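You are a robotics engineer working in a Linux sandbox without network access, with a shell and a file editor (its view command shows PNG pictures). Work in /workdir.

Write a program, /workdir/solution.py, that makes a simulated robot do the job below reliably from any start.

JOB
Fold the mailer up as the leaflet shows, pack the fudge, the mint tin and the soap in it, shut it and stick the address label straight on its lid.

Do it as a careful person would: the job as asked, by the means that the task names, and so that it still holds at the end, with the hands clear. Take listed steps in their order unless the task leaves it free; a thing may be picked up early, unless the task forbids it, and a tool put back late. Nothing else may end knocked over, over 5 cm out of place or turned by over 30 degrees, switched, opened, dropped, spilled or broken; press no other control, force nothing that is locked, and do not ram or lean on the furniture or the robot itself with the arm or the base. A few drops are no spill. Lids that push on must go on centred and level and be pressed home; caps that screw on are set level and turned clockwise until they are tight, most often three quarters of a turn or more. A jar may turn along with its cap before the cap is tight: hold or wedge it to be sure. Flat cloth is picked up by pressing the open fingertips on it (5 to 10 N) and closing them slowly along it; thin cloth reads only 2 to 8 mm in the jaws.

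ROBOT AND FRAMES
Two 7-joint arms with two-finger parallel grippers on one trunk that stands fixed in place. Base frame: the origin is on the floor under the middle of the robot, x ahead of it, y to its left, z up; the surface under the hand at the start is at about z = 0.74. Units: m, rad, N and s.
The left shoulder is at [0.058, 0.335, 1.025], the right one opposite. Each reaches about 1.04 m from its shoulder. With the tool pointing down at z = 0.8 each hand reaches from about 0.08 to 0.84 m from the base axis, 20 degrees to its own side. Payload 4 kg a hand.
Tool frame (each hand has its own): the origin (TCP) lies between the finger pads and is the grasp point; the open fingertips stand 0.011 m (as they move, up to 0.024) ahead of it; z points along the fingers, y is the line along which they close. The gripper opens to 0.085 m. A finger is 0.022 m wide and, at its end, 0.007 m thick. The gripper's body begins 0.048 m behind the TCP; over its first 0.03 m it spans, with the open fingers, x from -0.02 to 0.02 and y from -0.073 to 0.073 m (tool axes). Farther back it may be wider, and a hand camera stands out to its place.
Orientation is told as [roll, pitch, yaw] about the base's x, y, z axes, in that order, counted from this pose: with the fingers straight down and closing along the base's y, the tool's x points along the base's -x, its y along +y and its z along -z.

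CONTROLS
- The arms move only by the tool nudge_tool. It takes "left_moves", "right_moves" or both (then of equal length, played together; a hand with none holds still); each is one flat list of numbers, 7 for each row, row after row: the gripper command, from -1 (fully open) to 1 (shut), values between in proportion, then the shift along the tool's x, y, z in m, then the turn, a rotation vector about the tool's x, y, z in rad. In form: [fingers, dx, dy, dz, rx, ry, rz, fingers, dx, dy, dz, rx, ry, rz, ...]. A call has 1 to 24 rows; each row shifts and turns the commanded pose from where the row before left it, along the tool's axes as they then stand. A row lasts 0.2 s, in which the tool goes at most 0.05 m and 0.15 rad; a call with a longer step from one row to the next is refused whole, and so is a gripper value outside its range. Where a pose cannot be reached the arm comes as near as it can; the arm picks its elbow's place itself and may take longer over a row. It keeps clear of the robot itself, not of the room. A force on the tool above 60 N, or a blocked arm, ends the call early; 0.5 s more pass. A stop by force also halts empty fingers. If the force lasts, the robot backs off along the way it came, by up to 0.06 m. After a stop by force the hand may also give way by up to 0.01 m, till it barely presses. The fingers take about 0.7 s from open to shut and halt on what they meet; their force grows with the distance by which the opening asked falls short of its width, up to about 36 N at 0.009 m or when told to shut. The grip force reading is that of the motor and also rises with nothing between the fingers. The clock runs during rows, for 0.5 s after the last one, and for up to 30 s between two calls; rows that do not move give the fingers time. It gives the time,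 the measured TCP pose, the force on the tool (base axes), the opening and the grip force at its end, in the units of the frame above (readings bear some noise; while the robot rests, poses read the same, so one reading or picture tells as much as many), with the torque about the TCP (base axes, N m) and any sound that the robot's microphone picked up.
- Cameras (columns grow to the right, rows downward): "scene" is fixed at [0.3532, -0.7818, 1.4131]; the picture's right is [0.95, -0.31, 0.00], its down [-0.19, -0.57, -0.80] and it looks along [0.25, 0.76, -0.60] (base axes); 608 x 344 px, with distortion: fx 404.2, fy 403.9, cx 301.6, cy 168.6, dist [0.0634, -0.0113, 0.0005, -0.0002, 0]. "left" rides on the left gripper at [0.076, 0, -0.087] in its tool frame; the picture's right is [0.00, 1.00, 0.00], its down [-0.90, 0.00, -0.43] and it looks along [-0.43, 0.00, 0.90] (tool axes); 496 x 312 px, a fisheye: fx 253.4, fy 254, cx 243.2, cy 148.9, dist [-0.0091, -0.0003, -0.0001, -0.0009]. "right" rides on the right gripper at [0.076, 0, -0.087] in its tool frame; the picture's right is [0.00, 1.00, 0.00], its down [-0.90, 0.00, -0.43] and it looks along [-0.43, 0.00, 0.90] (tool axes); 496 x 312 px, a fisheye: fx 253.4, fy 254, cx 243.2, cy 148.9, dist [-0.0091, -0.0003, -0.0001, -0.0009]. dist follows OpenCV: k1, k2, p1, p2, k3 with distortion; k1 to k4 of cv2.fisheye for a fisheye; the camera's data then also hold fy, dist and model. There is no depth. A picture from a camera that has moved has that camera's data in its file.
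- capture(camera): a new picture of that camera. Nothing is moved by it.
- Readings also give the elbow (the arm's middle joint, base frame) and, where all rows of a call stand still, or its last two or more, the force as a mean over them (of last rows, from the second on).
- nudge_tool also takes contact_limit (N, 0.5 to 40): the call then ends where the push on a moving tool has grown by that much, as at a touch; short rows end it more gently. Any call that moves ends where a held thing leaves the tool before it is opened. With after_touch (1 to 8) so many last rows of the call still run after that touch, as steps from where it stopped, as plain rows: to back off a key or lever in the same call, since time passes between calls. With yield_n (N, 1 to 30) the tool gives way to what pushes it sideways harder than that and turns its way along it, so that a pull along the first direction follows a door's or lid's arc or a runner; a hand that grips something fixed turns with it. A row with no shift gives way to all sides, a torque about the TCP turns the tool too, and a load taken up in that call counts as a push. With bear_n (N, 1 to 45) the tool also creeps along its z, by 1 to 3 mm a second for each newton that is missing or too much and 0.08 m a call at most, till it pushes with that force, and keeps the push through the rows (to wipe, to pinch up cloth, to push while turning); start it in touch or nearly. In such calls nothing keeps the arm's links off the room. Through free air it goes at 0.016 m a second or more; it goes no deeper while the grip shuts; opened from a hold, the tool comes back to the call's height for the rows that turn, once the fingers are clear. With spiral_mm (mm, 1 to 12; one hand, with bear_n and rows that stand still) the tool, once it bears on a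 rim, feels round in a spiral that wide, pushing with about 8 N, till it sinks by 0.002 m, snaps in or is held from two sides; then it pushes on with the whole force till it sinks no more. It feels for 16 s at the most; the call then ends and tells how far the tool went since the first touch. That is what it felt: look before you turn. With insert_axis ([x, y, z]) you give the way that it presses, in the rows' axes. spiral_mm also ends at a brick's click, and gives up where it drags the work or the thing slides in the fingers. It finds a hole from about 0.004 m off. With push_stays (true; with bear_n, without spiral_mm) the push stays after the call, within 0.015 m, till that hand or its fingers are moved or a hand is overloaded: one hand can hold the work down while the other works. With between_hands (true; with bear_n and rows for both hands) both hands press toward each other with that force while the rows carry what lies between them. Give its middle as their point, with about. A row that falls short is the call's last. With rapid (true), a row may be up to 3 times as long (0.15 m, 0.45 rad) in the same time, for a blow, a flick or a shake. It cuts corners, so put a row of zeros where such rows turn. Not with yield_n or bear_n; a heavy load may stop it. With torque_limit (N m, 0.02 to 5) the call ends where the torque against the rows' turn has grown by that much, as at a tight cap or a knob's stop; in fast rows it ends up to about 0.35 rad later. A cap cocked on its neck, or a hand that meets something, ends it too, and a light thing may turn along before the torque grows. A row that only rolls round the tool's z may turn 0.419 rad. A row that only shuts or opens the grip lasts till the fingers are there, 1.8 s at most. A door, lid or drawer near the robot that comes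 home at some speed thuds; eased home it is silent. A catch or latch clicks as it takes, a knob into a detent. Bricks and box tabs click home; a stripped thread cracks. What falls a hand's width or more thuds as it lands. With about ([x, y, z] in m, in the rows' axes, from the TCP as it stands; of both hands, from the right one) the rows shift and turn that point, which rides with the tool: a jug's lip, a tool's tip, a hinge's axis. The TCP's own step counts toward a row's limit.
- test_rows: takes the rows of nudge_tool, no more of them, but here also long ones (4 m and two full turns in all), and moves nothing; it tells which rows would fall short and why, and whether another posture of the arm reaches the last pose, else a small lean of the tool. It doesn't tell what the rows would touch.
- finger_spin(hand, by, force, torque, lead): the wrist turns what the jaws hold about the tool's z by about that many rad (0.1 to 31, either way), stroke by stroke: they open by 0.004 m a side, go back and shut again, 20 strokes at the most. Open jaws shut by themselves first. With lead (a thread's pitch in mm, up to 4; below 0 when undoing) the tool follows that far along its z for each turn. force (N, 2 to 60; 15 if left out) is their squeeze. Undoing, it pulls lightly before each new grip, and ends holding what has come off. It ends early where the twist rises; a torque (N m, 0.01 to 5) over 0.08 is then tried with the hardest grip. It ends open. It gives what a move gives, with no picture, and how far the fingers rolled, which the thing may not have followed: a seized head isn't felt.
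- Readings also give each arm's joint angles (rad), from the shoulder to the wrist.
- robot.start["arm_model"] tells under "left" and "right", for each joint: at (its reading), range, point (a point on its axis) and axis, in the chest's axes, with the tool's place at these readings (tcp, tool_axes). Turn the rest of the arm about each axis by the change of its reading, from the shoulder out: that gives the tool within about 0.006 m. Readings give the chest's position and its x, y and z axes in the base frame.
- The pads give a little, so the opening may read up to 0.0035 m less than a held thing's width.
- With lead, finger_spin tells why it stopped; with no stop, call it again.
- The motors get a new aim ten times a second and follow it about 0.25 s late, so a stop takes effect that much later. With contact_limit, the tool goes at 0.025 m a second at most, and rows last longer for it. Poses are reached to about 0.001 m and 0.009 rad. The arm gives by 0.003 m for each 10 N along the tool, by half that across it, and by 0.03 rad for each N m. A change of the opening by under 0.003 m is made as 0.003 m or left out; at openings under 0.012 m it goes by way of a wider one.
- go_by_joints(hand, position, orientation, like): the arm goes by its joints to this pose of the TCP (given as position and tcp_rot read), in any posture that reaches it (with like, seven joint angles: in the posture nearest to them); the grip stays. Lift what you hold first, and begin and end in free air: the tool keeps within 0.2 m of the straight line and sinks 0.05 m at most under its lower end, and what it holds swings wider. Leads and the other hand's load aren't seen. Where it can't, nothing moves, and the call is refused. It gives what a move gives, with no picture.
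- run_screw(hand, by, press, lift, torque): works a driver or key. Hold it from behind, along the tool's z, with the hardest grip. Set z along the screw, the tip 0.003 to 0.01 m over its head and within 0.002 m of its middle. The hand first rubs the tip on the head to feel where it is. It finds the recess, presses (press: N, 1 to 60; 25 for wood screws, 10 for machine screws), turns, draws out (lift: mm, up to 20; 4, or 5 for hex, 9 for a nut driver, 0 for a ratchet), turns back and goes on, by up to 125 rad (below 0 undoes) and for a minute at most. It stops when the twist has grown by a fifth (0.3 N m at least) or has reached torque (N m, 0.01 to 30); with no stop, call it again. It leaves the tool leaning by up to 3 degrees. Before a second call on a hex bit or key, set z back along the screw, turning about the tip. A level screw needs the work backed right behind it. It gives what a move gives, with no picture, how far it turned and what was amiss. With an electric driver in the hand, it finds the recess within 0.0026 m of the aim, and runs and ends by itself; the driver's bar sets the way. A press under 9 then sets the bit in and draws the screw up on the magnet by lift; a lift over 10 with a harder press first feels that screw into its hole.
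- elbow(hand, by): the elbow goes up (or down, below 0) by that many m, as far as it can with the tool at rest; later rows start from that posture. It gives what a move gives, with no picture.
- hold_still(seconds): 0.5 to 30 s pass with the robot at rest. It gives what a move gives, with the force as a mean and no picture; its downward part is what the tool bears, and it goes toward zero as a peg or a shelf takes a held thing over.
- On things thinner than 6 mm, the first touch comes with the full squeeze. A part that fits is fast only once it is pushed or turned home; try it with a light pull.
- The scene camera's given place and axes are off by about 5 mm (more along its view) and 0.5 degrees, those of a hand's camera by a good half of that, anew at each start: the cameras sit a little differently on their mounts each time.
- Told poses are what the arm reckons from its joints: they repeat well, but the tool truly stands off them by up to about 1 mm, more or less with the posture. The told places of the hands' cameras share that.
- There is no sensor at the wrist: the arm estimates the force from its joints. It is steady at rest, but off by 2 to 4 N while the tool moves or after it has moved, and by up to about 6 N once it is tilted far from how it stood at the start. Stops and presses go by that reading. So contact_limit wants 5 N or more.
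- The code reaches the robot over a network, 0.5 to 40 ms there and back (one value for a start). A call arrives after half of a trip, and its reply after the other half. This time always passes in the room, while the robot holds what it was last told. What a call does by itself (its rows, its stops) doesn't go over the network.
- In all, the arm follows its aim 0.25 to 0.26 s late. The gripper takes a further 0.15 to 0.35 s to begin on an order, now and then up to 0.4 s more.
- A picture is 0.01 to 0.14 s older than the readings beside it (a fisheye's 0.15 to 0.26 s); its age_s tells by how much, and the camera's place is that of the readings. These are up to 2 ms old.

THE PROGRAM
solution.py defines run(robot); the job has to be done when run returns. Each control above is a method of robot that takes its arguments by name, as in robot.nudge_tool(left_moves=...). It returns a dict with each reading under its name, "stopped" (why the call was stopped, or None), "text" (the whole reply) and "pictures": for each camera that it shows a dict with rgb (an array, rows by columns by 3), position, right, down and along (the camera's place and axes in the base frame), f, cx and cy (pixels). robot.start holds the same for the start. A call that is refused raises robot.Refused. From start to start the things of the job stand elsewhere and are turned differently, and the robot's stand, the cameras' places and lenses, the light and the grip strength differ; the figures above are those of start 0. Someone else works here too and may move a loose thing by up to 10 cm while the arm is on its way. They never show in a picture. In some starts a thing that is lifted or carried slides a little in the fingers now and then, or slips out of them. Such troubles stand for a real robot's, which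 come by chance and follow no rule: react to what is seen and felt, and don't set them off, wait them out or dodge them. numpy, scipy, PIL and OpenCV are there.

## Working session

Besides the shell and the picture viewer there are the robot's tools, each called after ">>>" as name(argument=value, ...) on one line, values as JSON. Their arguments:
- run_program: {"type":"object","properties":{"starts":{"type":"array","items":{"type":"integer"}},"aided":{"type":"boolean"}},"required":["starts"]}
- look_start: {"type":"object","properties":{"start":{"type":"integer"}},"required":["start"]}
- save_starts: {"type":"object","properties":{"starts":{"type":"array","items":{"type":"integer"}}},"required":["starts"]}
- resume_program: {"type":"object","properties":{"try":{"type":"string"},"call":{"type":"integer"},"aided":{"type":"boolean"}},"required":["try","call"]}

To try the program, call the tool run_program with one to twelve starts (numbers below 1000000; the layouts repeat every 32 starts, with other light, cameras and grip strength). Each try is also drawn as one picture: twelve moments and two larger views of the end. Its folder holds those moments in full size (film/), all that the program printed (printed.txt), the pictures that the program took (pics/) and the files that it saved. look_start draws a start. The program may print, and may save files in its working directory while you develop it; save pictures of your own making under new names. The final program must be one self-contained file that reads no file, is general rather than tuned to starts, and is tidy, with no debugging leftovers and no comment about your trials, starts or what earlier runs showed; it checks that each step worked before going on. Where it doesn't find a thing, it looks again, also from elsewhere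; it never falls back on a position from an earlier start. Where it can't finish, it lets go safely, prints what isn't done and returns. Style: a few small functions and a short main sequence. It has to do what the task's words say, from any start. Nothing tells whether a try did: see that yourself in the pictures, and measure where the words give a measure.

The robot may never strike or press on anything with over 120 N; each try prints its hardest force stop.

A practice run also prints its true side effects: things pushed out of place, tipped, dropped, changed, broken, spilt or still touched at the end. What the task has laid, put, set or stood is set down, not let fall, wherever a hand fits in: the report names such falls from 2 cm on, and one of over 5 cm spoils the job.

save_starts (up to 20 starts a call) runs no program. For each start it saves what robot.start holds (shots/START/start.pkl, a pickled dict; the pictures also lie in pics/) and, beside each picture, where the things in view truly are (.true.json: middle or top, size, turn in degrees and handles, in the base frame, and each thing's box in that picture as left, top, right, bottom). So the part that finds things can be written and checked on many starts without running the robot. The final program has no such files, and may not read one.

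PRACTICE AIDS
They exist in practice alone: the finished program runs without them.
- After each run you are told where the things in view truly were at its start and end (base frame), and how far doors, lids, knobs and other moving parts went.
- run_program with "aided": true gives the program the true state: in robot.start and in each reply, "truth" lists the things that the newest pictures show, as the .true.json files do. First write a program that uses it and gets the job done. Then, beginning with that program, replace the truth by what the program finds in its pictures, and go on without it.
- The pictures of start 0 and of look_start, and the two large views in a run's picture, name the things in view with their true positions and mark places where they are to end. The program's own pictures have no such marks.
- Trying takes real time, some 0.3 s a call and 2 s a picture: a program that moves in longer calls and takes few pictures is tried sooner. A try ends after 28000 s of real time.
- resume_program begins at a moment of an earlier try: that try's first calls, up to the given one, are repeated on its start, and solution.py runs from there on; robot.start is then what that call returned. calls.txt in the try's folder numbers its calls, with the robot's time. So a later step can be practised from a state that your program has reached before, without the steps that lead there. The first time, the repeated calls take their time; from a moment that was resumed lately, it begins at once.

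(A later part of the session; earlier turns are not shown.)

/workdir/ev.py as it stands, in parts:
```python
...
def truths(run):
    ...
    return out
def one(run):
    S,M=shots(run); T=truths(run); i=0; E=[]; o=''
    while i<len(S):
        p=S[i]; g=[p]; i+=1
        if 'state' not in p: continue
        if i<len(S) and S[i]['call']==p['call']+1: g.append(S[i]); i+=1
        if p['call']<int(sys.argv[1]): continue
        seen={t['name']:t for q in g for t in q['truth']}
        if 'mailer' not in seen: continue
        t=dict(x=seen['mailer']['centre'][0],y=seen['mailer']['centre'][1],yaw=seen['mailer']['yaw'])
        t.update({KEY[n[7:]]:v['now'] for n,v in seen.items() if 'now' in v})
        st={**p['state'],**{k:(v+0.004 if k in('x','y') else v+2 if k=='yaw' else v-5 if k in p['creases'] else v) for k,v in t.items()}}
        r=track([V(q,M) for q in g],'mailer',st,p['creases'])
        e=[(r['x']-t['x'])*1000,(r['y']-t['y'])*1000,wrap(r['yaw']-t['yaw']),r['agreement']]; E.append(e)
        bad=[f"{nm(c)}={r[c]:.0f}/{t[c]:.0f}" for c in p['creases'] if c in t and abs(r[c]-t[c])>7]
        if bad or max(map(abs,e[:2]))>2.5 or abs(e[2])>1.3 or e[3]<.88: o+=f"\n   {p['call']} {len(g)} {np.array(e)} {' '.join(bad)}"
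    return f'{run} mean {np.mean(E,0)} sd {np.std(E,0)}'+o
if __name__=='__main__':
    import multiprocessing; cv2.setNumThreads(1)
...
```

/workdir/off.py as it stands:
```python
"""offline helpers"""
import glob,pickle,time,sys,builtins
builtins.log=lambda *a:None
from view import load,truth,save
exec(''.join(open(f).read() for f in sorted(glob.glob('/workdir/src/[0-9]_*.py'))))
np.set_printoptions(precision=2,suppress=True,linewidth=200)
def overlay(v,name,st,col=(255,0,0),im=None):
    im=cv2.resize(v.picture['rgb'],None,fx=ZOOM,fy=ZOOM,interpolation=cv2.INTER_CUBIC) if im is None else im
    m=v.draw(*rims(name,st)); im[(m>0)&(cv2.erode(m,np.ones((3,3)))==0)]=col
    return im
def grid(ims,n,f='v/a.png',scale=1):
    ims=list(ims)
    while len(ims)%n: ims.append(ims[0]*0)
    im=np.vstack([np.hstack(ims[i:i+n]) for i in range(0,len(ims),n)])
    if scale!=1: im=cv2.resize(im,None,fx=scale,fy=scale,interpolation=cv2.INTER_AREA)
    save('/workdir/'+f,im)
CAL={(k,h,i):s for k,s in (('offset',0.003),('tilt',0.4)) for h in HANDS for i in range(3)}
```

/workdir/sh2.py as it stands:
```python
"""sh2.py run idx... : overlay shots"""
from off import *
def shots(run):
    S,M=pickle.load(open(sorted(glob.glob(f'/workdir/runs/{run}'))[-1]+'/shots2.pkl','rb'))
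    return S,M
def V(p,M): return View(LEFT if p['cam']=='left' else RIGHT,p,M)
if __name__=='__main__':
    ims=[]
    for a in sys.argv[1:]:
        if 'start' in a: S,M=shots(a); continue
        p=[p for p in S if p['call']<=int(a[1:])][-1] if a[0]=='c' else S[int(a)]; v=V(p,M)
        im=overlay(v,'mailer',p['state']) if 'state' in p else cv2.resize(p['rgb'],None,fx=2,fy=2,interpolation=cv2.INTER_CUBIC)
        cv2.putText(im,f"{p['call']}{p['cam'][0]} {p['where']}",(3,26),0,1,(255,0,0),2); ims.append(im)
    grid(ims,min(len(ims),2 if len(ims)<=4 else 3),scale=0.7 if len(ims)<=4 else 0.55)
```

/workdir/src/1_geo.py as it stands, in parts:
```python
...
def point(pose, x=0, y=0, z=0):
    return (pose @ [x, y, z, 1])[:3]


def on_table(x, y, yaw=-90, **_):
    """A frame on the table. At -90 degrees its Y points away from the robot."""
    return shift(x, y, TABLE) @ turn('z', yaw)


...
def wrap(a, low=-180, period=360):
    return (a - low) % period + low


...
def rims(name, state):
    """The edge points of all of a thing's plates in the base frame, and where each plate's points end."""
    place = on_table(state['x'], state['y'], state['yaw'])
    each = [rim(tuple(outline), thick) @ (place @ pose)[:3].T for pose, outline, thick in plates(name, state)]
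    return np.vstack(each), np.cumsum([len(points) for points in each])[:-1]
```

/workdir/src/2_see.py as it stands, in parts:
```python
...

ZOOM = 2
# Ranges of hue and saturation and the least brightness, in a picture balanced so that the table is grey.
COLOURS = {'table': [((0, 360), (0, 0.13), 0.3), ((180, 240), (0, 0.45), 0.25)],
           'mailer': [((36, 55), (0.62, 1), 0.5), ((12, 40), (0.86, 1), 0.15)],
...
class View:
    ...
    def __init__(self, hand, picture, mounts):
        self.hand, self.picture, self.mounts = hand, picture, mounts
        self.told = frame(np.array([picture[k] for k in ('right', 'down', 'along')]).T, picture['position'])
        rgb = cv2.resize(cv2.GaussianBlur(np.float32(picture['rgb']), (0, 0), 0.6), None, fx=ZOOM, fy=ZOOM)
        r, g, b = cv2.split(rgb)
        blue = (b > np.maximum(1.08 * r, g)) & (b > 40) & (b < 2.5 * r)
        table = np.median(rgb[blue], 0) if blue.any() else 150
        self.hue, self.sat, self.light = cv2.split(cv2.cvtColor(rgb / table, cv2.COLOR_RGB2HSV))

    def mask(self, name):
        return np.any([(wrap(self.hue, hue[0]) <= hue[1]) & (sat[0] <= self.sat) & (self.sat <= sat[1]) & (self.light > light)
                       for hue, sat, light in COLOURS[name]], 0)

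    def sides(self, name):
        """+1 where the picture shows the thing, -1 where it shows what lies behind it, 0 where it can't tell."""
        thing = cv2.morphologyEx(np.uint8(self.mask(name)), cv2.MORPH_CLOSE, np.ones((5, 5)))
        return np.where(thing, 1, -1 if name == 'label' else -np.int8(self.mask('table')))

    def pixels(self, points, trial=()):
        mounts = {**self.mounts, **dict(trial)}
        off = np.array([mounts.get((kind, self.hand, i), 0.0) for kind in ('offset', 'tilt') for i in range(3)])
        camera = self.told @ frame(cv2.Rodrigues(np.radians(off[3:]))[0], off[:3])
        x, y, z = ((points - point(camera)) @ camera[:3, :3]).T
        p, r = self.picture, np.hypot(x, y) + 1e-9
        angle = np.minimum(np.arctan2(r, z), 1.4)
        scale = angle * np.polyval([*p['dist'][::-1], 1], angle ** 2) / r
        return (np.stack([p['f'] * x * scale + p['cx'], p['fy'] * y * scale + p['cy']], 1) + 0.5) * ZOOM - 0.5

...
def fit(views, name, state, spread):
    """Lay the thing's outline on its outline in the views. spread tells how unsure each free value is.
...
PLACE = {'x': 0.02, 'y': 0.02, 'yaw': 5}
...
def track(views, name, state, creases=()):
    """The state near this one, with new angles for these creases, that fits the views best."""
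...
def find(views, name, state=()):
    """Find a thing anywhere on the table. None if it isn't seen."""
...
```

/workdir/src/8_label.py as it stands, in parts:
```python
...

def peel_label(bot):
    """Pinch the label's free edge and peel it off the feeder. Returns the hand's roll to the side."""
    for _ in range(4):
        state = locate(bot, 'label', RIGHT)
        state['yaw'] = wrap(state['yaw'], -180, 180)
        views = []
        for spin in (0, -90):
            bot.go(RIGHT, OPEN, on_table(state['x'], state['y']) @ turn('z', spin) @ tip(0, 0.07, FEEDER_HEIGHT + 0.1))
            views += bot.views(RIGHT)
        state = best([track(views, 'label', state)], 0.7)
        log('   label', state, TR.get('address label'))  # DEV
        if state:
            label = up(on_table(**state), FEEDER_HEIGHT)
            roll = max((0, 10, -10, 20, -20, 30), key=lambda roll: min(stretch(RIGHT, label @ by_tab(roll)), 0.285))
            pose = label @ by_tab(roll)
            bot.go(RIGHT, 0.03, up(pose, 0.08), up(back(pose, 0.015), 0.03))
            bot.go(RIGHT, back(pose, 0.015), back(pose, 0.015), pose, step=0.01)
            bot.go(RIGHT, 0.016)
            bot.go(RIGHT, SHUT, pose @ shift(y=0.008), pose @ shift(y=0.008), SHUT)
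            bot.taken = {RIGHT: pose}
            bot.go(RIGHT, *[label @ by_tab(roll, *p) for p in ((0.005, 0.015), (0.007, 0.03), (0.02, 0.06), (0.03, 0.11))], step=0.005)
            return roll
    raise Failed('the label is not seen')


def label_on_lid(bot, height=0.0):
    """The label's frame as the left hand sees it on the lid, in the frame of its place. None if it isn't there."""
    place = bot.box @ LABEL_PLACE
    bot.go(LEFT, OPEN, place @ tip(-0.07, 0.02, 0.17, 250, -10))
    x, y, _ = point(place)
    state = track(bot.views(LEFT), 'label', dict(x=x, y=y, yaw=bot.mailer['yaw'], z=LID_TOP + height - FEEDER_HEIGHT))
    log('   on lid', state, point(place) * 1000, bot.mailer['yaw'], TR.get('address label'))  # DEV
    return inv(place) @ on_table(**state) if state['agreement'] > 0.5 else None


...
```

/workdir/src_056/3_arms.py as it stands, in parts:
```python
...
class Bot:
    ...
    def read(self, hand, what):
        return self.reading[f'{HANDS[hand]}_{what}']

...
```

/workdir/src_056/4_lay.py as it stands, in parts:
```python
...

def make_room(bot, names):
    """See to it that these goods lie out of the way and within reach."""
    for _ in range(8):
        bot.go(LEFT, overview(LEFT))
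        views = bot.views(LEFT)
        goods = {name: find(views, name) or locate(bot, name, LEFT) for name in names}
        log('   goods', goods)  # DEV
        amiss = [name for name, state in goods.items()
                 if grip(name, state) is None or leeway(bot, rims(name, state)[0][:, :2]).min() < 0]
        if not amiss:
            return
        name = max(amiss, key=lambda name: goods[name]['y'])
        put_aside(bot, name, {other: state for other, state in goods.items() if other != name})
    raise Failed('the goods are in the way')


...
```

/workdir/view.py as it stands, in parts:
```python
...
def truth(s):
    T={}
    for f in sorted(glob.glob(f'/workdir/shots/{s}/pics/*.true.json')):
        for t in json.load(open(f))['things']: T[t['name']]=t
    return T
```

View /workdir/v/a.png

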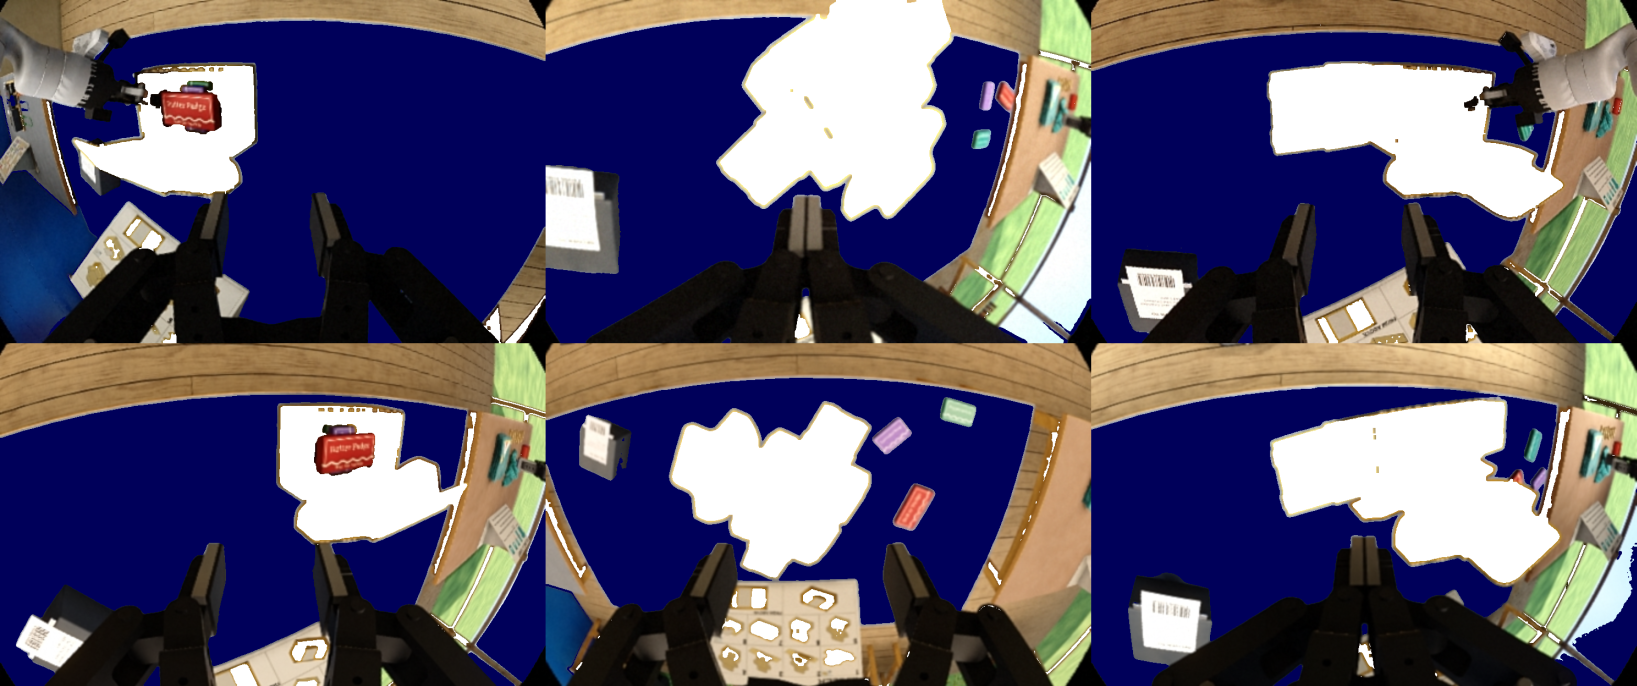

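```bash
cd /workdir && python3 - <<'E'
import re
s=open('src/2_see.py').read()
old=s[s.index("        thing = cv2.morphologyEx(np.uint8(self.mask(name))"):s.index("    def pixels")]
new='''        mask, tint, reach = self.mask(name), self.sat * self.light, np.ones((9, 9))
        peak = cv2.dilate(tint * mask, reach)
        thing = cv2.morphologyEx(np.uint8(mask | (peak > 0) & (tint > HALF * peak)), cv2.MORPH_CLOSE, np.ones((5, 5)))
        return np.where(thing, 1, -1 if name == 'label' else -np.int8(cv2.dilate(np.uint8(self.mask('table')), reach)))

'''
s=s.replace(old,new).replace("ZOOM = 2\n","ZOOM = 2\nHALF = float(__import__('os').environ.get('HALF', 0.5))\n")
open('src/2_see.py','w').write(s)
s=open('ev.py').read()
s=s.replace("S,M=shots(run); T=truths(run); i=0; E=[]; o=''","S,M=shots(run); M,o=recal(S); i=0; E=[]")
s=s.replace("def one(run):",'''def recal(S):
    M={}; vs=[V(p,M) for p in S[:8]]; st=find(vs[:2],'mailer'); r=fit(vs,'mailer',st,{**PLACE,**CAL}); M={k:r[k] for k in CAL}
    t=[t for p in S[:8] for t in p['truth'] if t['name']=='mailer'][0]
    return M,f" cal q{st['agreement']:.2f} {r['agreement']:.2f} {np.array([(r['x']-t['centre'][0])*1000,(r['y']-t['centre'][1])*1000,wrap(r['yaw']-t['yaw'])]).round(1)}"
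def one(run):''').replace("e[3]<.88","e[3]<.8").replace(">2.5 or",">3.5 or").replace(">1.3 or",">1.8 or")
open('ev.py','w').write(s)
E
export OMP_NUM_THREADS=1; time HALF=0.5 python3 ev.py 0 057_start64 057_start75 057_start86 057_start88;  HALF=0.65 python3 ev.py 0 057_start64 057_start75 057_start86 057_start88
```

```text
057_start64 mean [ 0.88  0.77 -0.01  0.98] sd [0.68 0.73 0.31 0.03] cal q0.98 0.99 [ 0.2  0.5 -0.5]
   295 1 [ 0.12  0.59 -0.22  0.99] F=96/88
057_start75 mean [ 0.19  1.95 -0.01  0.98] sd [0.93 0.92 0.39 0.02] cal q0.98 0.98 [-0.6  1.9  0.1]
   312 1 [-0.57  3.65 -0.76  0.99] 
   371 1 [ 2.23  3.51 -0.66  0.99] 
057_start86 mean [ 0.2   0.33 -0.12  0.96] sd [0.95 0.91 0.53 0.03] cal q0.84 0.99 [-0.9 -0.  -0.3]
   273 1 [ 0.87 -1.69 -0.11  0.96] F=96/88
057_start88 mean nan sd nan cal q0.89 0.99 [ 0.4 -0.4 -0.2]
057_start64 mean [ 1.15  0.63 -0.02  0.98] sd [0.75 0.92 0.35 0.03] cal q0.91 0.99 [ 0.1  0.5 -0.5]
057_start75 mean [ 0.39  1.87 -0.01  0.98] sd [0.97 1.21 0.44 0.02] cal q0.97 0.98 [-0.5  1.6  0.1]
   312 1 [-0.39  3.95 -1.05  0.99] 
   344 1 [0.35 3.55 0.02 0.99] 
   371 1 [ 2.52  3.77 -0.57  0.99] 
   438 1 [ 2.48  3.66 -0.56  0.99] 
   482 1 [ 1.85  3.73 -0.5   0.97] 
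   489 1 [ 0.45  3.73 -0.34  0.95] 
   494 2 [0.91 2.49 0.2  0.98] Rw=84/95
057_start86 mean [ 0.54  0.65 -0.07  0.96] sd [0.99 0.89 0.52 0.02] cal q0.82 0.98 [-0.6  0.1 -0.2]
   273 1 [ 1.31 -0.64 -0.29  0.94] F=95/88
057_start88 mean nan sd nan cal q0.86 0.99 [ 0.2 -0.4 -0.1]
numpy/_core/fromnumeric.py:3860: RuntimeWarning: Mean of empty slice.
  return _methods._mean(a, axis=axis, dtype=dtype,
numpy/_core/_methods.py:144: RuntimeWarning: invalid value encountered in scalar divide
  ret = ret.dtype.type(ret / rcount)
numpy/_core/_methods.py:222: RuntimeWarning: Degrees of freedom <= 0 for slice
  ret = _var(a, axis=axis, dtype=dtype, out=out, ddof=ddof,
numpy/_core/_methods.py:180: RuntimeWarning: invalid value encountered in divide
  arrmean = um.true_divide(arrmean, div, out=arrmean,
numpy/_core/_methods.py:214: RuntimeWarning: invalid value encountered in scalar divide
  ret = ret.dtype.type(ret / rcount)

real	0m54.046s
user	1m26.808s
sys	0m1.201s
numpy/_core/fromnumeric.py:3860: RuntimeWarning: Mean of empty slice.
  return _methods._mean(a, axis=axis, dtype=dtype,
numpy/_core/_methods.py:144: RuntimeWarning: invalid value encountered in scalar divide
  ret = ret.dtype.type(ret / rcount)
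numpy/_core/_methods.py:222: RuntimeWarning: Degrees of freedom <= 0 for slice
  ret = _var(a, axis=axis, dtype=dtype, out=out, ddof=ddof,
numpy/_core/_methods.py:180: RuntimeWarning: invalid value encountered in divide
  arrmean = um.true_divide(arrmean, div, out=arrmean,
numpy/_core/_methods.py:214: RuntimeWarning: invalid value encountered in scalar divide
  ret = ret.dtype.type(ret / rcount)
```

```bash
cd /workdir && sed -i "/^HALF = /d; s/tint > HALF \* peak/tint > peak \/ 2/" src/2_see.py && cat > ev2.py <<'E'
"""ev2.py runs : goods and label on recorded pictures"""
from sh2 import *
import warnings; warnings.simplefilter('ignore')
def recal(S):
    M={}; vs=[V(p,M) for p in S[:8]]; st=find(vs[:2],'mailer'); r=fit(vs,'mailer',st,{**PLACE,**CAL}); return {k:r[k] for k in CAL}
def tr(p,n):
    for t in p['truth'] or []:
        if n in t['name'] and 'feeder' not in t['name']: return t
def err(r,t): return 'None' if r is None else f"{(r['x']-t['centre'][0])*1000:.1f},{(r['y']-t['centre'][1])*1000:.1f},{wrap(r['yaw']-t['yaw'],-90,180):.1f}q{r['agreement']*100:.0f}"
def one(run):
    S,M=shots(run); o=run
    if S[0]['call']<20: M=recal(S)
    for i,p in enumerate(S):
        w=p['where'].split(':')[0]; v=None
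        if w=='make_room' and p['call']<40:
            v=V(p,M); o+=f"\n {p['call']} room "+' '.join(n[0]+':'+err(find([v],n),tr(p,n)) for n in GOODS if tr(p,n))
        if w=='pick' and S[i-1]['where'].startswith('pick') or w=='in_hand':
            v=V(p,M); n=min((n for n in GOODS if tr(p,n)),key=lambda n:norm(np.subtract(tr(p,n)['centre'],np.array(p['position'])+0.13*np.array(p['along'])))); t=tr(p,n)
            st=dict(x=t['centre'][0]+.003,y=t['centre'][1]-.003,yaw=t['yaw']+3,z=t['centre'][2]-.748)
            o+=f" {w[0]}{n[0]}:"+err(track([v],n,st),t)
        t=tr(p,'label')
        if t and (i==1 and p['call']<20 or w=='locate' and p['cam']=='right'): o+=" L:"+err(find([V(p,M)],'label'),t)
        if t and w=='peel_label' and S[i-1]['where'].startswith('peel'): o+=" peel:"+err(track([V(p,M),V(S[i-1],M)],'label',dict(x=t['centre'][0]+.003,y=t['centre'][1]-.003,yaw=t['yaw']+3)),t)
        if t and w=='label_on_lid': o+=" lid:"+err(track([V(p,M)],'label',dict(x=t['centre'][0]+.003,y=t['centre'][1]-.003,yaw=t['yaw']+3,z=t['centre'][2]-TABLE-FEEDER_HEIGHT)),t)
    return o
if __name__=='__main__':
    import multiprocessing; cv2.setNumThreads(1)
    for o in multiprocessing.Pool(2).imap(one,sys.argv[1:]): print(o)
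E
export OMP_NUM_THREADS=1; python3 ev2.py 057_start64 057_start65 057_start67 057_start75 057_start83 057_start86 057_start88 057_start95 056_start6 055_start27 055_start29 055_start6;  python3 ev.py 0 057_start83 057_start95 057_start65 057_start67 2>/dev/null
```

```text
057_start64 L:None
 25 room m:0.2,-0.2,-0.2q100 s:1.1,0.0,0.3q100 f:1.5,-0.4,0.7q100 pm:1.0,1.0,-0.2q77 pf:0.6,0.8,0.4q100 ps:0.8,0.9,0.0q77 pm:2.5,1.4,-0.2q69 pm:2.6,1.6,-0.5q72 im:2.7,2.1,0.1q60 ps:0.4,-0.1,0.8q80 is:1.9,2.2,0.7q54 pf:-0.2,0.1,0.0q100 if:-0.5,0.6,-0.3q49
057_start65 L:None
 23 room m:2.6,-0.1,0.4q100 s:0.9,-0.3,0.5q100 f:-0.4,-1.1,0.5q100 ps:-0.0,1.0,0.8q83
057_start67 L:None
 22 room m:0.3,-0.4,0.2q100 s:-0.7,-1.7,-0.0q100 f:-1.4,-1.4,-0.1q100 pf:-0.1,1.0,0.1q98 pm:-0.4,1.8,-0.3q86
057_start75 L:330.3,157.9,17.5q85
 26 room m:-1.3,2.9,2.5q100 s:-0.2,1.2,1.1q100 f:0.3,2.3,0.1q100 pf:-0.0,0.5,0.0q100 pm:0.2,1.6,0.2q89 im:1.3,1.5,0.1q53 ps:-1.3,-3.0,3.0q0 ps:-0.1,0.6,0.5q81 is:1.3,-0.4,2.9q53 pf:0.1,0.2,0.2q100 if:-0.0,0.1,-0.2q96 L:327.3,471.2,69.3q83 peel:3.5,0.7,0.2q74 lid:1.7,3.3,0.2q79 lid:1.6,3.9,-0.8q63
057_start83 L:None
 22 room m:-0.9,0.7,-0.1q100 s:0.7,-0.3,-2.0q100 f:0.3,-0.2,-0.2q100 pm:-1.1,-1.0,-0.0q80 pf:-1.5,1.9,-0.3q99 ps:2.4,-1.5,0.2q92 pm:-0.5,-0.6,0.2q77 im:0.5,3.1,-0.6q69 ps:-1.7,3.4,-0.4q91 is:-0.7,3.5,4.7q53 pf:2.8,-1.5,-0.3q100 if:-2.5,-0.8,0.1q94
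057_start86 L:None
 22 room m:-1.9,-0.3,-1.8q100 s:-2.5,1.1,0.8q100 f:-0.3,-0.7,0.1q100 pm:0.2,2.6,-0.1q86 ps:-3.4,3.1,0.5q78 ps:-3.2,2.2,0.6q80 pm:0.6,2.7,0.9q58 im:1.9,4.6,3.6q52 ps:-1.8,1.6,0.6q88 is:-0.3,4.1,4.0q62 pf:-0.0,-1.3,0.3q100 if:-3.7,-0.1,0.2q95
057_start88 L:None
 23 room m:0.1,-1.3,-0.9q100 s:-0.4,-1.2,-0.3q100 f:-0.6,-1.0,-0.2q100 pm:0.7,1.1,-0.0q79
057_start95 L:None
 26 room m:3.5,-0.8,0.6q100 s:0.0,0.3,-1.2q100 f:1.7,2.1,0.2q100 pf:0.9,1.9,0.3q98 pm:0.1,-0.1,-0.8q94 ps:1.3,0.4,-0.1q84 pm:-3.2,1.4,-0.8q73 im:1.9,2.7,-0.5q53 ps:-0.0,0.9,0.0q97 is:1.5,2.0,0.8q57 pf:-0.0,1.3,0.3q100 if:-1.3,1.6,0.4q52
056_start6 pm:-0.9,-0.1,0.1q99 im:0.5,1.6,0.2q80 ps:-1.6,-0.8,-0.6q98 is:1.4,0.2,1.1q94 pf:0.5,0.5,0.2q100 if:-0.4,-0.3,-0.4q97 L:None peel:3.3,0.8,-0.3q74 lid:2.6,2.7,0.1q60 lid:2.2,2.8,-0.7q53
055_start27 L:575.7,-33.6,82.5q96
 23 room m:-1.5,-2.5,0.6q100 s:-0.1,-1.9,-0.7q100 f:0.5,-1.7,-0.3q100 pm:-1.5,-0.4,0.5q79 pf:-0.3,-1.0,-0.3q98
055_start29 L:None
 23 room m:3.7,-0.4,0.0q100 s:0.9,-1.8,-0.4q100 f:1.9,-1.4,-0.4q100 ps:0.3,1.2,0.3q78 pm:2.3,0.5,-1.0q77 pf:0.2,0.9,-0.5q98
055_start6 L:None
 22 room m:-0.1,1.0,-0.1q100 s:0.7,0.2,-1.9q100 f:0.9,-0.2,0.5q100 ps:-0.8,0.4,0.3q84 pm:-0.2,-0.5,-0.0q87
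057_start83 mean [ 0.64 -0.24  0.14  0.97] sd [0.63 1.09 0.39 0.02] cal q0.99 0.99 [ 1.2 -1.3 -0. ]
   269 1 [ 0.21 -1.86 -0.51  0.98] F=96/88
057_start95 mean [ 0.62  1.4  -0.13  0.97] sd [1.03 0.88 0.41 0.04] cal q0.99 1.00 [ 0.3  1.5 -0.2]
   325 1 [ 0.83  3.69 -0.53  0.82] 
057_start65 mean [0.38 0.37 0.09 0.99] sd [0.43 0.34 0.27 0.  ] cal q1.00 0.99 [ 0.4  0.4 -0.3]
057_start67 mean [-0.81 -0.12  0.24  0.99] sd [0.24 0.46 0.22 0.01] cal q0.99 0.99 [-0.2 -0.3  0.5]
```

```bash
cd /workdir && cat > t4.py <<'E'
from sh2 import *
ims=[]
for r,c,n in eval(sys.argv[1]):
    S,M=shots(r if 'start' in str(r) else f'057_start{r}')
    p=[p for p in S if p['call']<=c][-1] if isinstance(c,int) else [p for p in S if p['where'].startswith(c[0])][c[1]]
    v=V(p,M); s=v.sides(n)
    im=cv2.resize(p['rgb'],None,fx=2,fy=2); m=np.uint8(s>0); im[s<0]=im[s<0]*0.4; im[m>cv2.erode(m,np.ones((5,5)))]=(255,0,255); ims.append(im)
grid(ims,3,scale=0.55)
E
python3 t4.py "(75,('calib',1),'label'),(75,('peel',1),'label'),(75,('label_on',1),'label'),(86,('in_hand',0),'mint tin'),(83,('in_hand',1),'soap'),(64,('in_hand',2),'fudge'),(86,('pick',7),'mint tin'),(64,('pick',1),'mint tin'),(64,('calib',1),'label')"
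```

```text
(no output)
```

View /workdir/v/a.png

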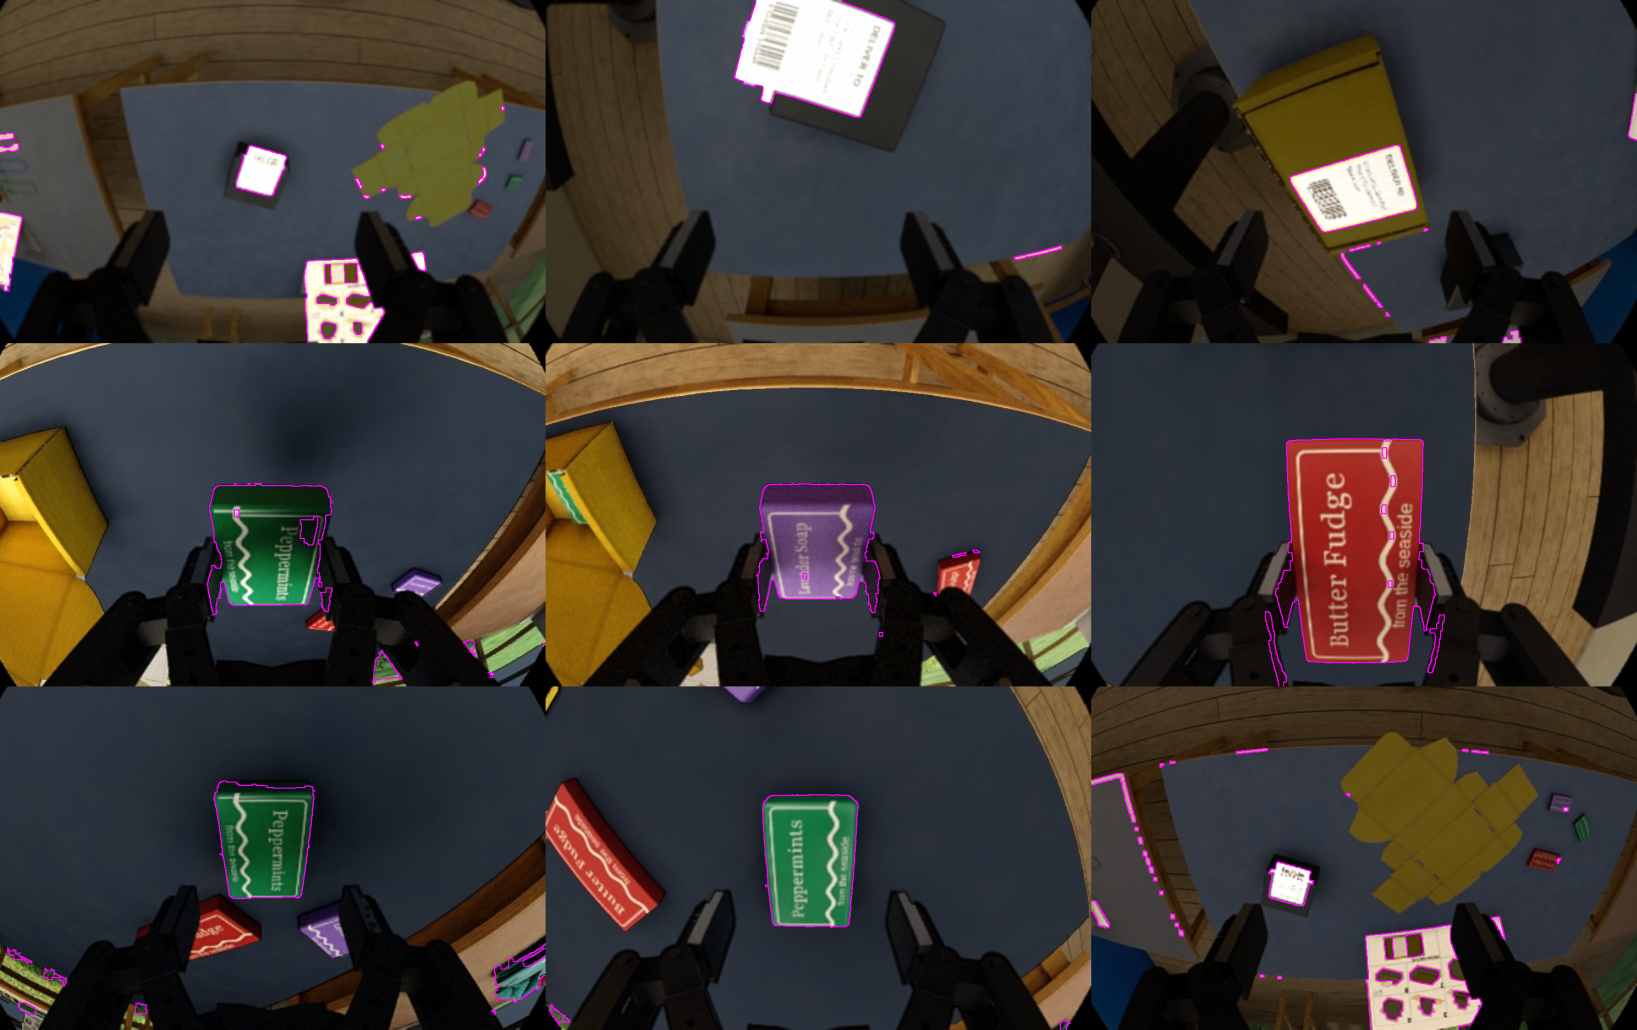

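```bash
cd /workdir && python3 - <<'E'
s=open('src/2_see.py').read()
old=s[s.index("        mask, tint, reach ="):s.index("    def pixels")]
new='''        thing, behind = self.mask(name), True
        if name != 'label':
            tint, reach = self.sat * self.light, np.ones((9, 9))
            peak = cv2.dilate(tint * thing, reach)
            thing, behind = thing | (peak > 0) & (tint > peak / 2), cv2.dilate(np.uint8(self.mask('table')), reach)
        return np.where(cv2.morphologyEx(np.uint8(thing), cv2.MORPH_CLOSE, np.ones((5, 5))), 1, -np.int8(behind))

'''
s=s.replace(old,new)
open('src/2_see.py','w').write(s)
E
export OMP_NUM_THREADS=1; python3 ev2.py 057_start64 057_start65 057_start67 057_start75 057_start83 057_start86 057_start88 057_start95 056_start6 055_start27 055_start29 055_start6 | grep -o '^0[0-9_a-z]*\| L:[^ ]*\| peel:[^ ]*\| lid:[^ ]*' | tr '\n' ' '; python3 - <<'E'
from sh2 import *
S,M=shots('057_start75'); print([(p['call'],p['where']) for p in S if 380<p['call']<410])
E
python3 t4.py "(75,('calib',1),'label'),(75,('peel',1),'label'),(75,('label_on',1),'label'),(75,389,'soap'),(75,392,'soap'),(75,402,'soap')"
```

```text
057_start64  L:-0.3,1.9,-0.5q100 057_start65  L:1.1,1.1,0.5q100 057_start67  L:0.6,0.2,0.2q100 057_start75  L:-2.0,1.9,-0.1q100  L:-1.5,2.0,0.1q100  peel:1.6,1.0,0.0q82  lid:0.3,1.8,-1.9q90  lid:0.4,1.5,-0.9q100 057_start83  L:0.4,-0.5,0.1q100 057_start86  L:-1.5,0.6,-0.3q100 057_start88  L:1.3,-0.6,0.1q100 057_start95  L:-1.2,1.4,-0.6q100 056_start6  L:0.1,0.5,0.4q100  peel:0.8,0.4,0.5q98  lid:0.4,0.5,-1.3q89  lid:0.4,0.1,-0.7q100 055_start27  L:0.1,-0.2,0.5q100 055_start29  L:0.6,-0.6,0.0q100 055_start6  L:-0.7,1.3,0.3q100 [(383, 'make_room:588'), (386, 'locate:467'), (389, 'pick:548'), (392, 'pick:548'), (395, 'locate:467'),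 (398, 'pick:548'), (401, 'pick:548'), (409, 'look:445')]
```

View /workdir/v/a.png

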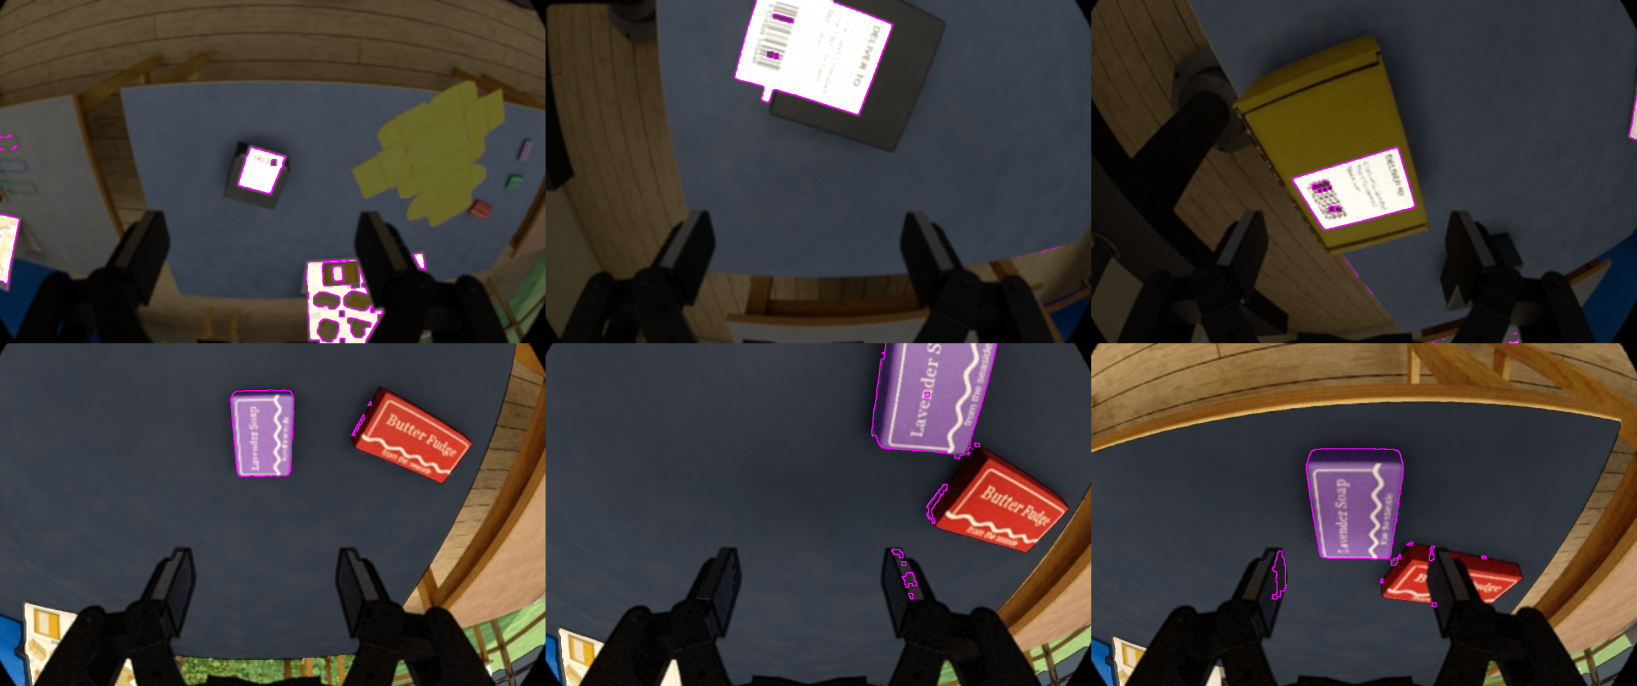

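```bash
cd /workdir
cat > t7.py <<'E'
from sh2 import *
from scipy.spatial.distance import cdist
def st(t): return dict(x=t['centre'][0],y=t['centre'][1],yaw=t['yaw'])
for r in sorted(glob.glob('runs/05[2-7]*')):
    try: S,M=shots(r[5:])
    except Exception: continue
    last={}
    for p in S:
        T={n:t for t in p['truth'] or [] for n in GOODS if n in t['name']}
        for n,t in T.items():
            if n in last and norm(np.subtract(t['centre'],last[n][0]['centre']))>0.01 and p['call']-last[n][1]<6:
                print(r,p['call'],p['where'],n,last[n][0]['centre'],last[n][0]['yaw'],t['centre'],t['yaw'],[round(1000*cdist(rims(n,st(t))[0],rims(m,st(u))[0]).min()) for m,u in T.items() if m!=n])
            last[n]=(t,p['call'])
out=[]
for s in range(32):
    try: tt=truth(s)
    except Exception as e: print(s,e); continue
    T={n:t for k,t in tt.items() for n in GOODS if n in k}
    o=[]
    for n,t in T.items():
        P=on_table(**st(t)); f=np.array([point(P,x,y*GOODS[n][1]/2)[:2] for x in (-.011,0,.011) for y in (-1,1)])
        o.append(round(1000*min([cdist(f,rims(m,st(u))[0][:,:2]).min() for m,u in T.items() if m!=n] or [1])))
    out.append((min(o),min(round(1000*cdist(rims(n,st(t))[0],rims(m,st(u))[0]).min()) for m,u in T.items() for n,t in T.items() if m!=n)))
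print(sorted(out))
E
python3 t7.py
```

```text
runs/053_start6 31 pick:504 soap [0.609, 0.333, 0.748] 50.0 [0.616, 0.389, 0.748] 51.0 [23, 151]
runs/057_start75 392 pick:548 soap [0.59, 0.565, 0.748] 177.0 [0.512, 0.624, 0.748] 176.0 [13, 556]
[(29, 24), (40, 18), (45, 28), (52, 26), (55, 35), (55, 38), (57, 52), (61, 55), (61, 60), (62, 43), (65, 63), (68, 68), (70, 68), (71, 48), (72, 45), (73, 47), (75, 67), (76, 61), (77, 73), (78, 54), (80, 51), (80, 78), (80, 80), (81, 81), (84, 65), (84, 65), (89, 60), (91, 70), (99, 88), (103, 89), (132, 121), (159, 158)]
```

```bash
cd /workdir && cut -c1-150 runs/057_start65/log.txt | tail -22; ./mv 057_start65 58 100 | grep -v 'look\|views' | head -60
```

```text
   calibrate 0.9521 [ 2.5  3.4 -3.9  1.  -1.8  1.7  0.1  0.2 -0.1  0.1  0.2  0.3]
   plan [ 360.   736.   574.  -232.6  142.4]
   goods {mint tin:{x:0.505 y:0.5559 yaw:-167.7 agreement:1} soap:{x:0.4361 y:0.3953 yaw:-156 agreement:1} fudge:{x:0.6749 y:0.445 yaw:-34.26 agreemen
   goods {mint tin:{x:0.5046 y:0.556 yaw:-167.1 agreement:1} soap:{x:0.4023 y:0.508 yaw:-156.1 agreement:1} fudge:{x:0.6745 y:0.445 yaw:-34.87 agreeme
== room call 43 t66
  look 47 t70 (562,82,-173.4) q1.00 err 0.5,0.2,-0.4
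  look 55 t82 (559,154,179.1) q0.96 err -0.0,0.1,0.1
  look 63 t92 (544,192,179.2) q0.98 err 0.4,0.2,0.2
  look 71 t105 (531,186,-150.3) q0.94 err 1.0,0.4,-0.3
  look 79 t119 (511,166,-115.7) q0.98 err 0.2,0.4,0.3
  look 87 t131 (507,148,-89.7) q0.94 err 0.7,0.6,0.3
  look 95 t140 (500,143,-86.1) q0.94 err -0.1,-0.5,-0.1
== lay_out call 95 t140
  look 111 t175 (504,147,-86.5) q0.94 err 0.4,0.3,0.5 F=-1
  look 127 t210 (509,152,-86.7) q0.95 err 0.6,0.1,0.3 F=-1
  look 143 t246 (513,157,-87.0) q0.95 err -0.1,0.6,-0.0 F=-1
FAILED run:1112 fold_tray:865 until:847 raise front did not work
   >> 145 withdraw:1103 left hand out of reach, approached as far as the arm can: row 10 (row 10: joint 5 at its end (1 is at the shoulder); short by 
== end call 147 t254
real 292.8
58 slide:614 l:e2,-2,3 F1,-2,7 w0 g36 r:e2,-1,4 F0,-2,6 w0 g35 | (0.545, 0.191, 179.0, 0)
59 slide:616 l:e0,0,0 F1,1,0 w0 g36 r:e1,0,0 F0,1,1 w0 g35 | (0.544, 0.192, 179.0, 0)
64 slide:611 l:e0,0,0 F0,1,-2 w0 g36 r:e0,0,1 F0,0,1 w0 g35
65 slide:612 l:e0,0,3 F-2,2,5 w0 g35 r:e0,-1,4 F-2,-2,7 w0 g36
66 slide:614 l:e2,1,3 F3,3,6 w0 g36 r:e-1,0,4 F-3,0,6 w0 g36 | (0.531, 0.186, -150.0, 0)
67 slide:616 l:e0,0,0 F-1,0,-1 w0 g36 r:e0,0,-1 F0,1,1 w0 g36 | (0.53, 0.186, -150.0, 0)
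72 slide:611 l:e-1,0,0 F0,1,-1 w0 g36 r:e0,1,1 F0,1,1 w0 g35
73 slide:612 l:e-1,0,3 F-2,2,5 w0 g36 r:e0,0,4 F-2,-1,6 w0 g35 | (0.531, 0.186, -150.0, 0)
74 slide:614 l:e1,1,3 F2,3,6 w0 g36 r:e-1,0,4 F-3,-2,7 w0 g36 | (0.511, 0.166, -116.0, 0)
75 slide:616 l:e0,0,0 F-2,1,0 w0 g36 r:e1,0,1 F0,0,0 w0 g36
80 slide:611 l:e0,0,0 F0,-1,-1 w0 g36 r:e0,0,1 F0,0,1 w0 g35
81 slide:612 l:e0,0,3 F-1,1,5 w0 g35 r:e0,0,4 F-2,-2,6 w0 g35
82 slide:614 l:e3,1,3 F3,2,7 w0 g36 r:e-1,1,3 F-4,0,6 w0 g35 | (0.507, 0.148, -90.0, 0)
83 slide:616 l:e0,0,-1 F0,0,-1 w0 g35 r:e0,0,0 F-1,0,1 w0 g35 | (0.506, 0.147, -90.0, 0)
88 slide:611 l:e0,0,0 F0,0,0 w0 g36 r:e0,1,0 F0,0,1 w0 g36
89 slide:612 l:e0,0,3 F-2,2,7 w0 g36 r:e-1,-1,3 F-2,-2,7 w0 g36
90 slide:614 l:e3,1,3 F4,2,6 w0 g36 r:e0,3,4 F-1,2,5 w0 g36 | (0.5, 0.144, -86.0, 0)
91 slide:616 l:e0,0,0 F-2,1,-2 w0 g36 r:e0,0,0 F0,0,0 w0 g35
== lay_out call 95
96 hold:640 l:e1,0,1 F-2,0,0 w0 g36
97 hold:641 l:e0,0,14 F-9,5,24 w0 g36 | (0.5, 0.143, -86.0, 0)
98 lift_edge:658 r:e0,0,0 F1,0,1 w0 g35
99 lift_edge:659 r:e0,-1,1 F1,-1,3 w0 g35
100 lift_edge:661 r:e0,0,0 F0,1,1 w0 g36 | (0.508, 0.144, -86.0, 0)
```

```bash
cd /workdir && cut -c1-150 runs/057_start67/log.txt | tail -12;  for s in 64 67 75 83 86 95; do echo $s; grep -m1 -n 'hold:' runs/057_start$s/moves.txt >/dev/null; c=$(grep -m1 'hold:' runs/057_start$s/moves.txt | cut -d' ' -f1); ./mv 057_start$s $((c+1)) $((c+5)); done
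```

```text
== fold_ears(-1,) call 173 t299
   >> 185 fold_ears:744 stopped in row 3 (left hand): the held thing left the tool; the commanded pose is now the measured one
  look 190 t351 (507,52,-90.7) q0.98 err -0.5,-0.2,0.3 F=60 B=69 Rfe=91/89 Rbe=96/89
== fold_ears(1,) call 190 t351
  look 200 t364 (507,51,-90.4) q0.99 err -0.4,-0.2,0.6 F=60 B=83 Lfe=90/90 Lbe=101 Rfe=91/89 Rbe=98/89
== pull_upright(1,) call 200 t364
  look 210 t380 (507,50,-90.9) q0.99 err -0.4,0.3,0.1 F=70 B=81 Lfe=90/89 Lbe=103 Rfe=91/89 Rbe=98/89
  look 220 t396 (505,50,-91.7) q0.99 err -0.2,-0.0,0.3 F=70 B=79 Lfe=90/89 Lbe=104 Rfe=92/89 Rbe=98/89
  look 230 t413 (502,49,-93.0) q0.99 err -0.6,-0.1,-0.0 F=70 B=79 Lfe=90/88 Lbe=104 Rfe=92/89 Rbe=98/89
FAILED run:1112 fold_tray:870 until:847 pull upright did not work
== end call 234 t422
real 462
64
131 hold:641 l:e0,-1,14 F-8,6,24 w0 g32
132 lift_edge:658 r:e0,1,-1 F0,2,2 w0 g33
133 lift_edge:659 r:e0,0,0 F-1,1,3 w0 g33
134 lift_edge:661 r:e-2,1,-1 F-7,0,2 w0 g31 | (0.501, 0.028, -90.0, 0) F=82
135 lift_edge:662 r:e0,0,0 F-1,0,2 w0 g33 F=38
67
108 hold:641 l:e0,0,14 F-7,8,26 w0 g16
109 lift_edge:658 r:e-1,0,-1 F-1,1,0 w0 g18
110 lift_edge:659 r:e-1,0,0 F0,0,1 w0 g17
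111 lift_edge:661 r:e0,0,0 F-1,0,0 w0 g18 | (0.464, 0.051, -88.0, 0) F=11
112 lift_edge:662 r:e0,0,0 F2,0,0 w0 g18
75
84 hold:641 l:e-1,0,13 F-8,2,24 w0 g17
85 lift_edge:658 r:e0,0,0 F1,1,-1 w0 g13
86 lift_edge:659 r:e-1,0,1 F0,0,0 w0 g13
87 lift_edge:661 r:e-2,0,0 F-4,-2,2 w0 g14 | (0.549, 0.16, -81.0, 0) F=81
88 lift_edge:662 r:e0,0,0 F0,-1,-1 w0 g13 F=38
83
104 hold:641 l:e0,0,14 F-4,5,21 w0 g24 | (0.538, 0.027, -91.0, 0)
105 lift_edge:658 r:e0,0,0 F0,0,0 w0 g29
106 lift_edge:659 r:e0,-1,0 F0,0,1 w0 g29
107 lift_edge:661 r:e-2,0,1 F-4,2,2 w0 g30 | (0.546, 0.027, -91.0, 0) F=81
108 lift_edge:662 r:e0,-1,0 F0,1,2 w0 g29 F=38
86
116 hold:641 l:e1,0,14 F-8,7,26 w0 g34 | (0.501, 0.074, -89.0, 0)
117 lift_edge:658 r:e0,0,0 F1,1,1 w0 g33
118 lift_edge:659 r:e0,0,0 F1,0,2 w0 g34
119 lift_edge:661 r:e-1,0,1 F-3,-1,3 w0 g31 | (0.509, 0.074, -89.0, 0) F=83
120 lift_edge:662 r:e1,0,0 F-1,0,1 w0 g34 F=39
95
108 hold:641 l:e0,0,13 F-6,4,28 w0 g32
109 lift_edge:658 r:e-1,0,-1 F0,-1,2 w0 g32 | (0.493, 0.18, -83.0, 0)
110 lift_edge:659 r:e-1,-1,0 F0,0,2 w0 g32
111 lift_edge:661 r:e-2,0,1 F-5,0,3 w0 g30 | (0.5, 0.181, -83.0, 0) F=83
112 lift_edge:662 r:e0,-1,1 F-1,1,0 w0 g32 F=39
```

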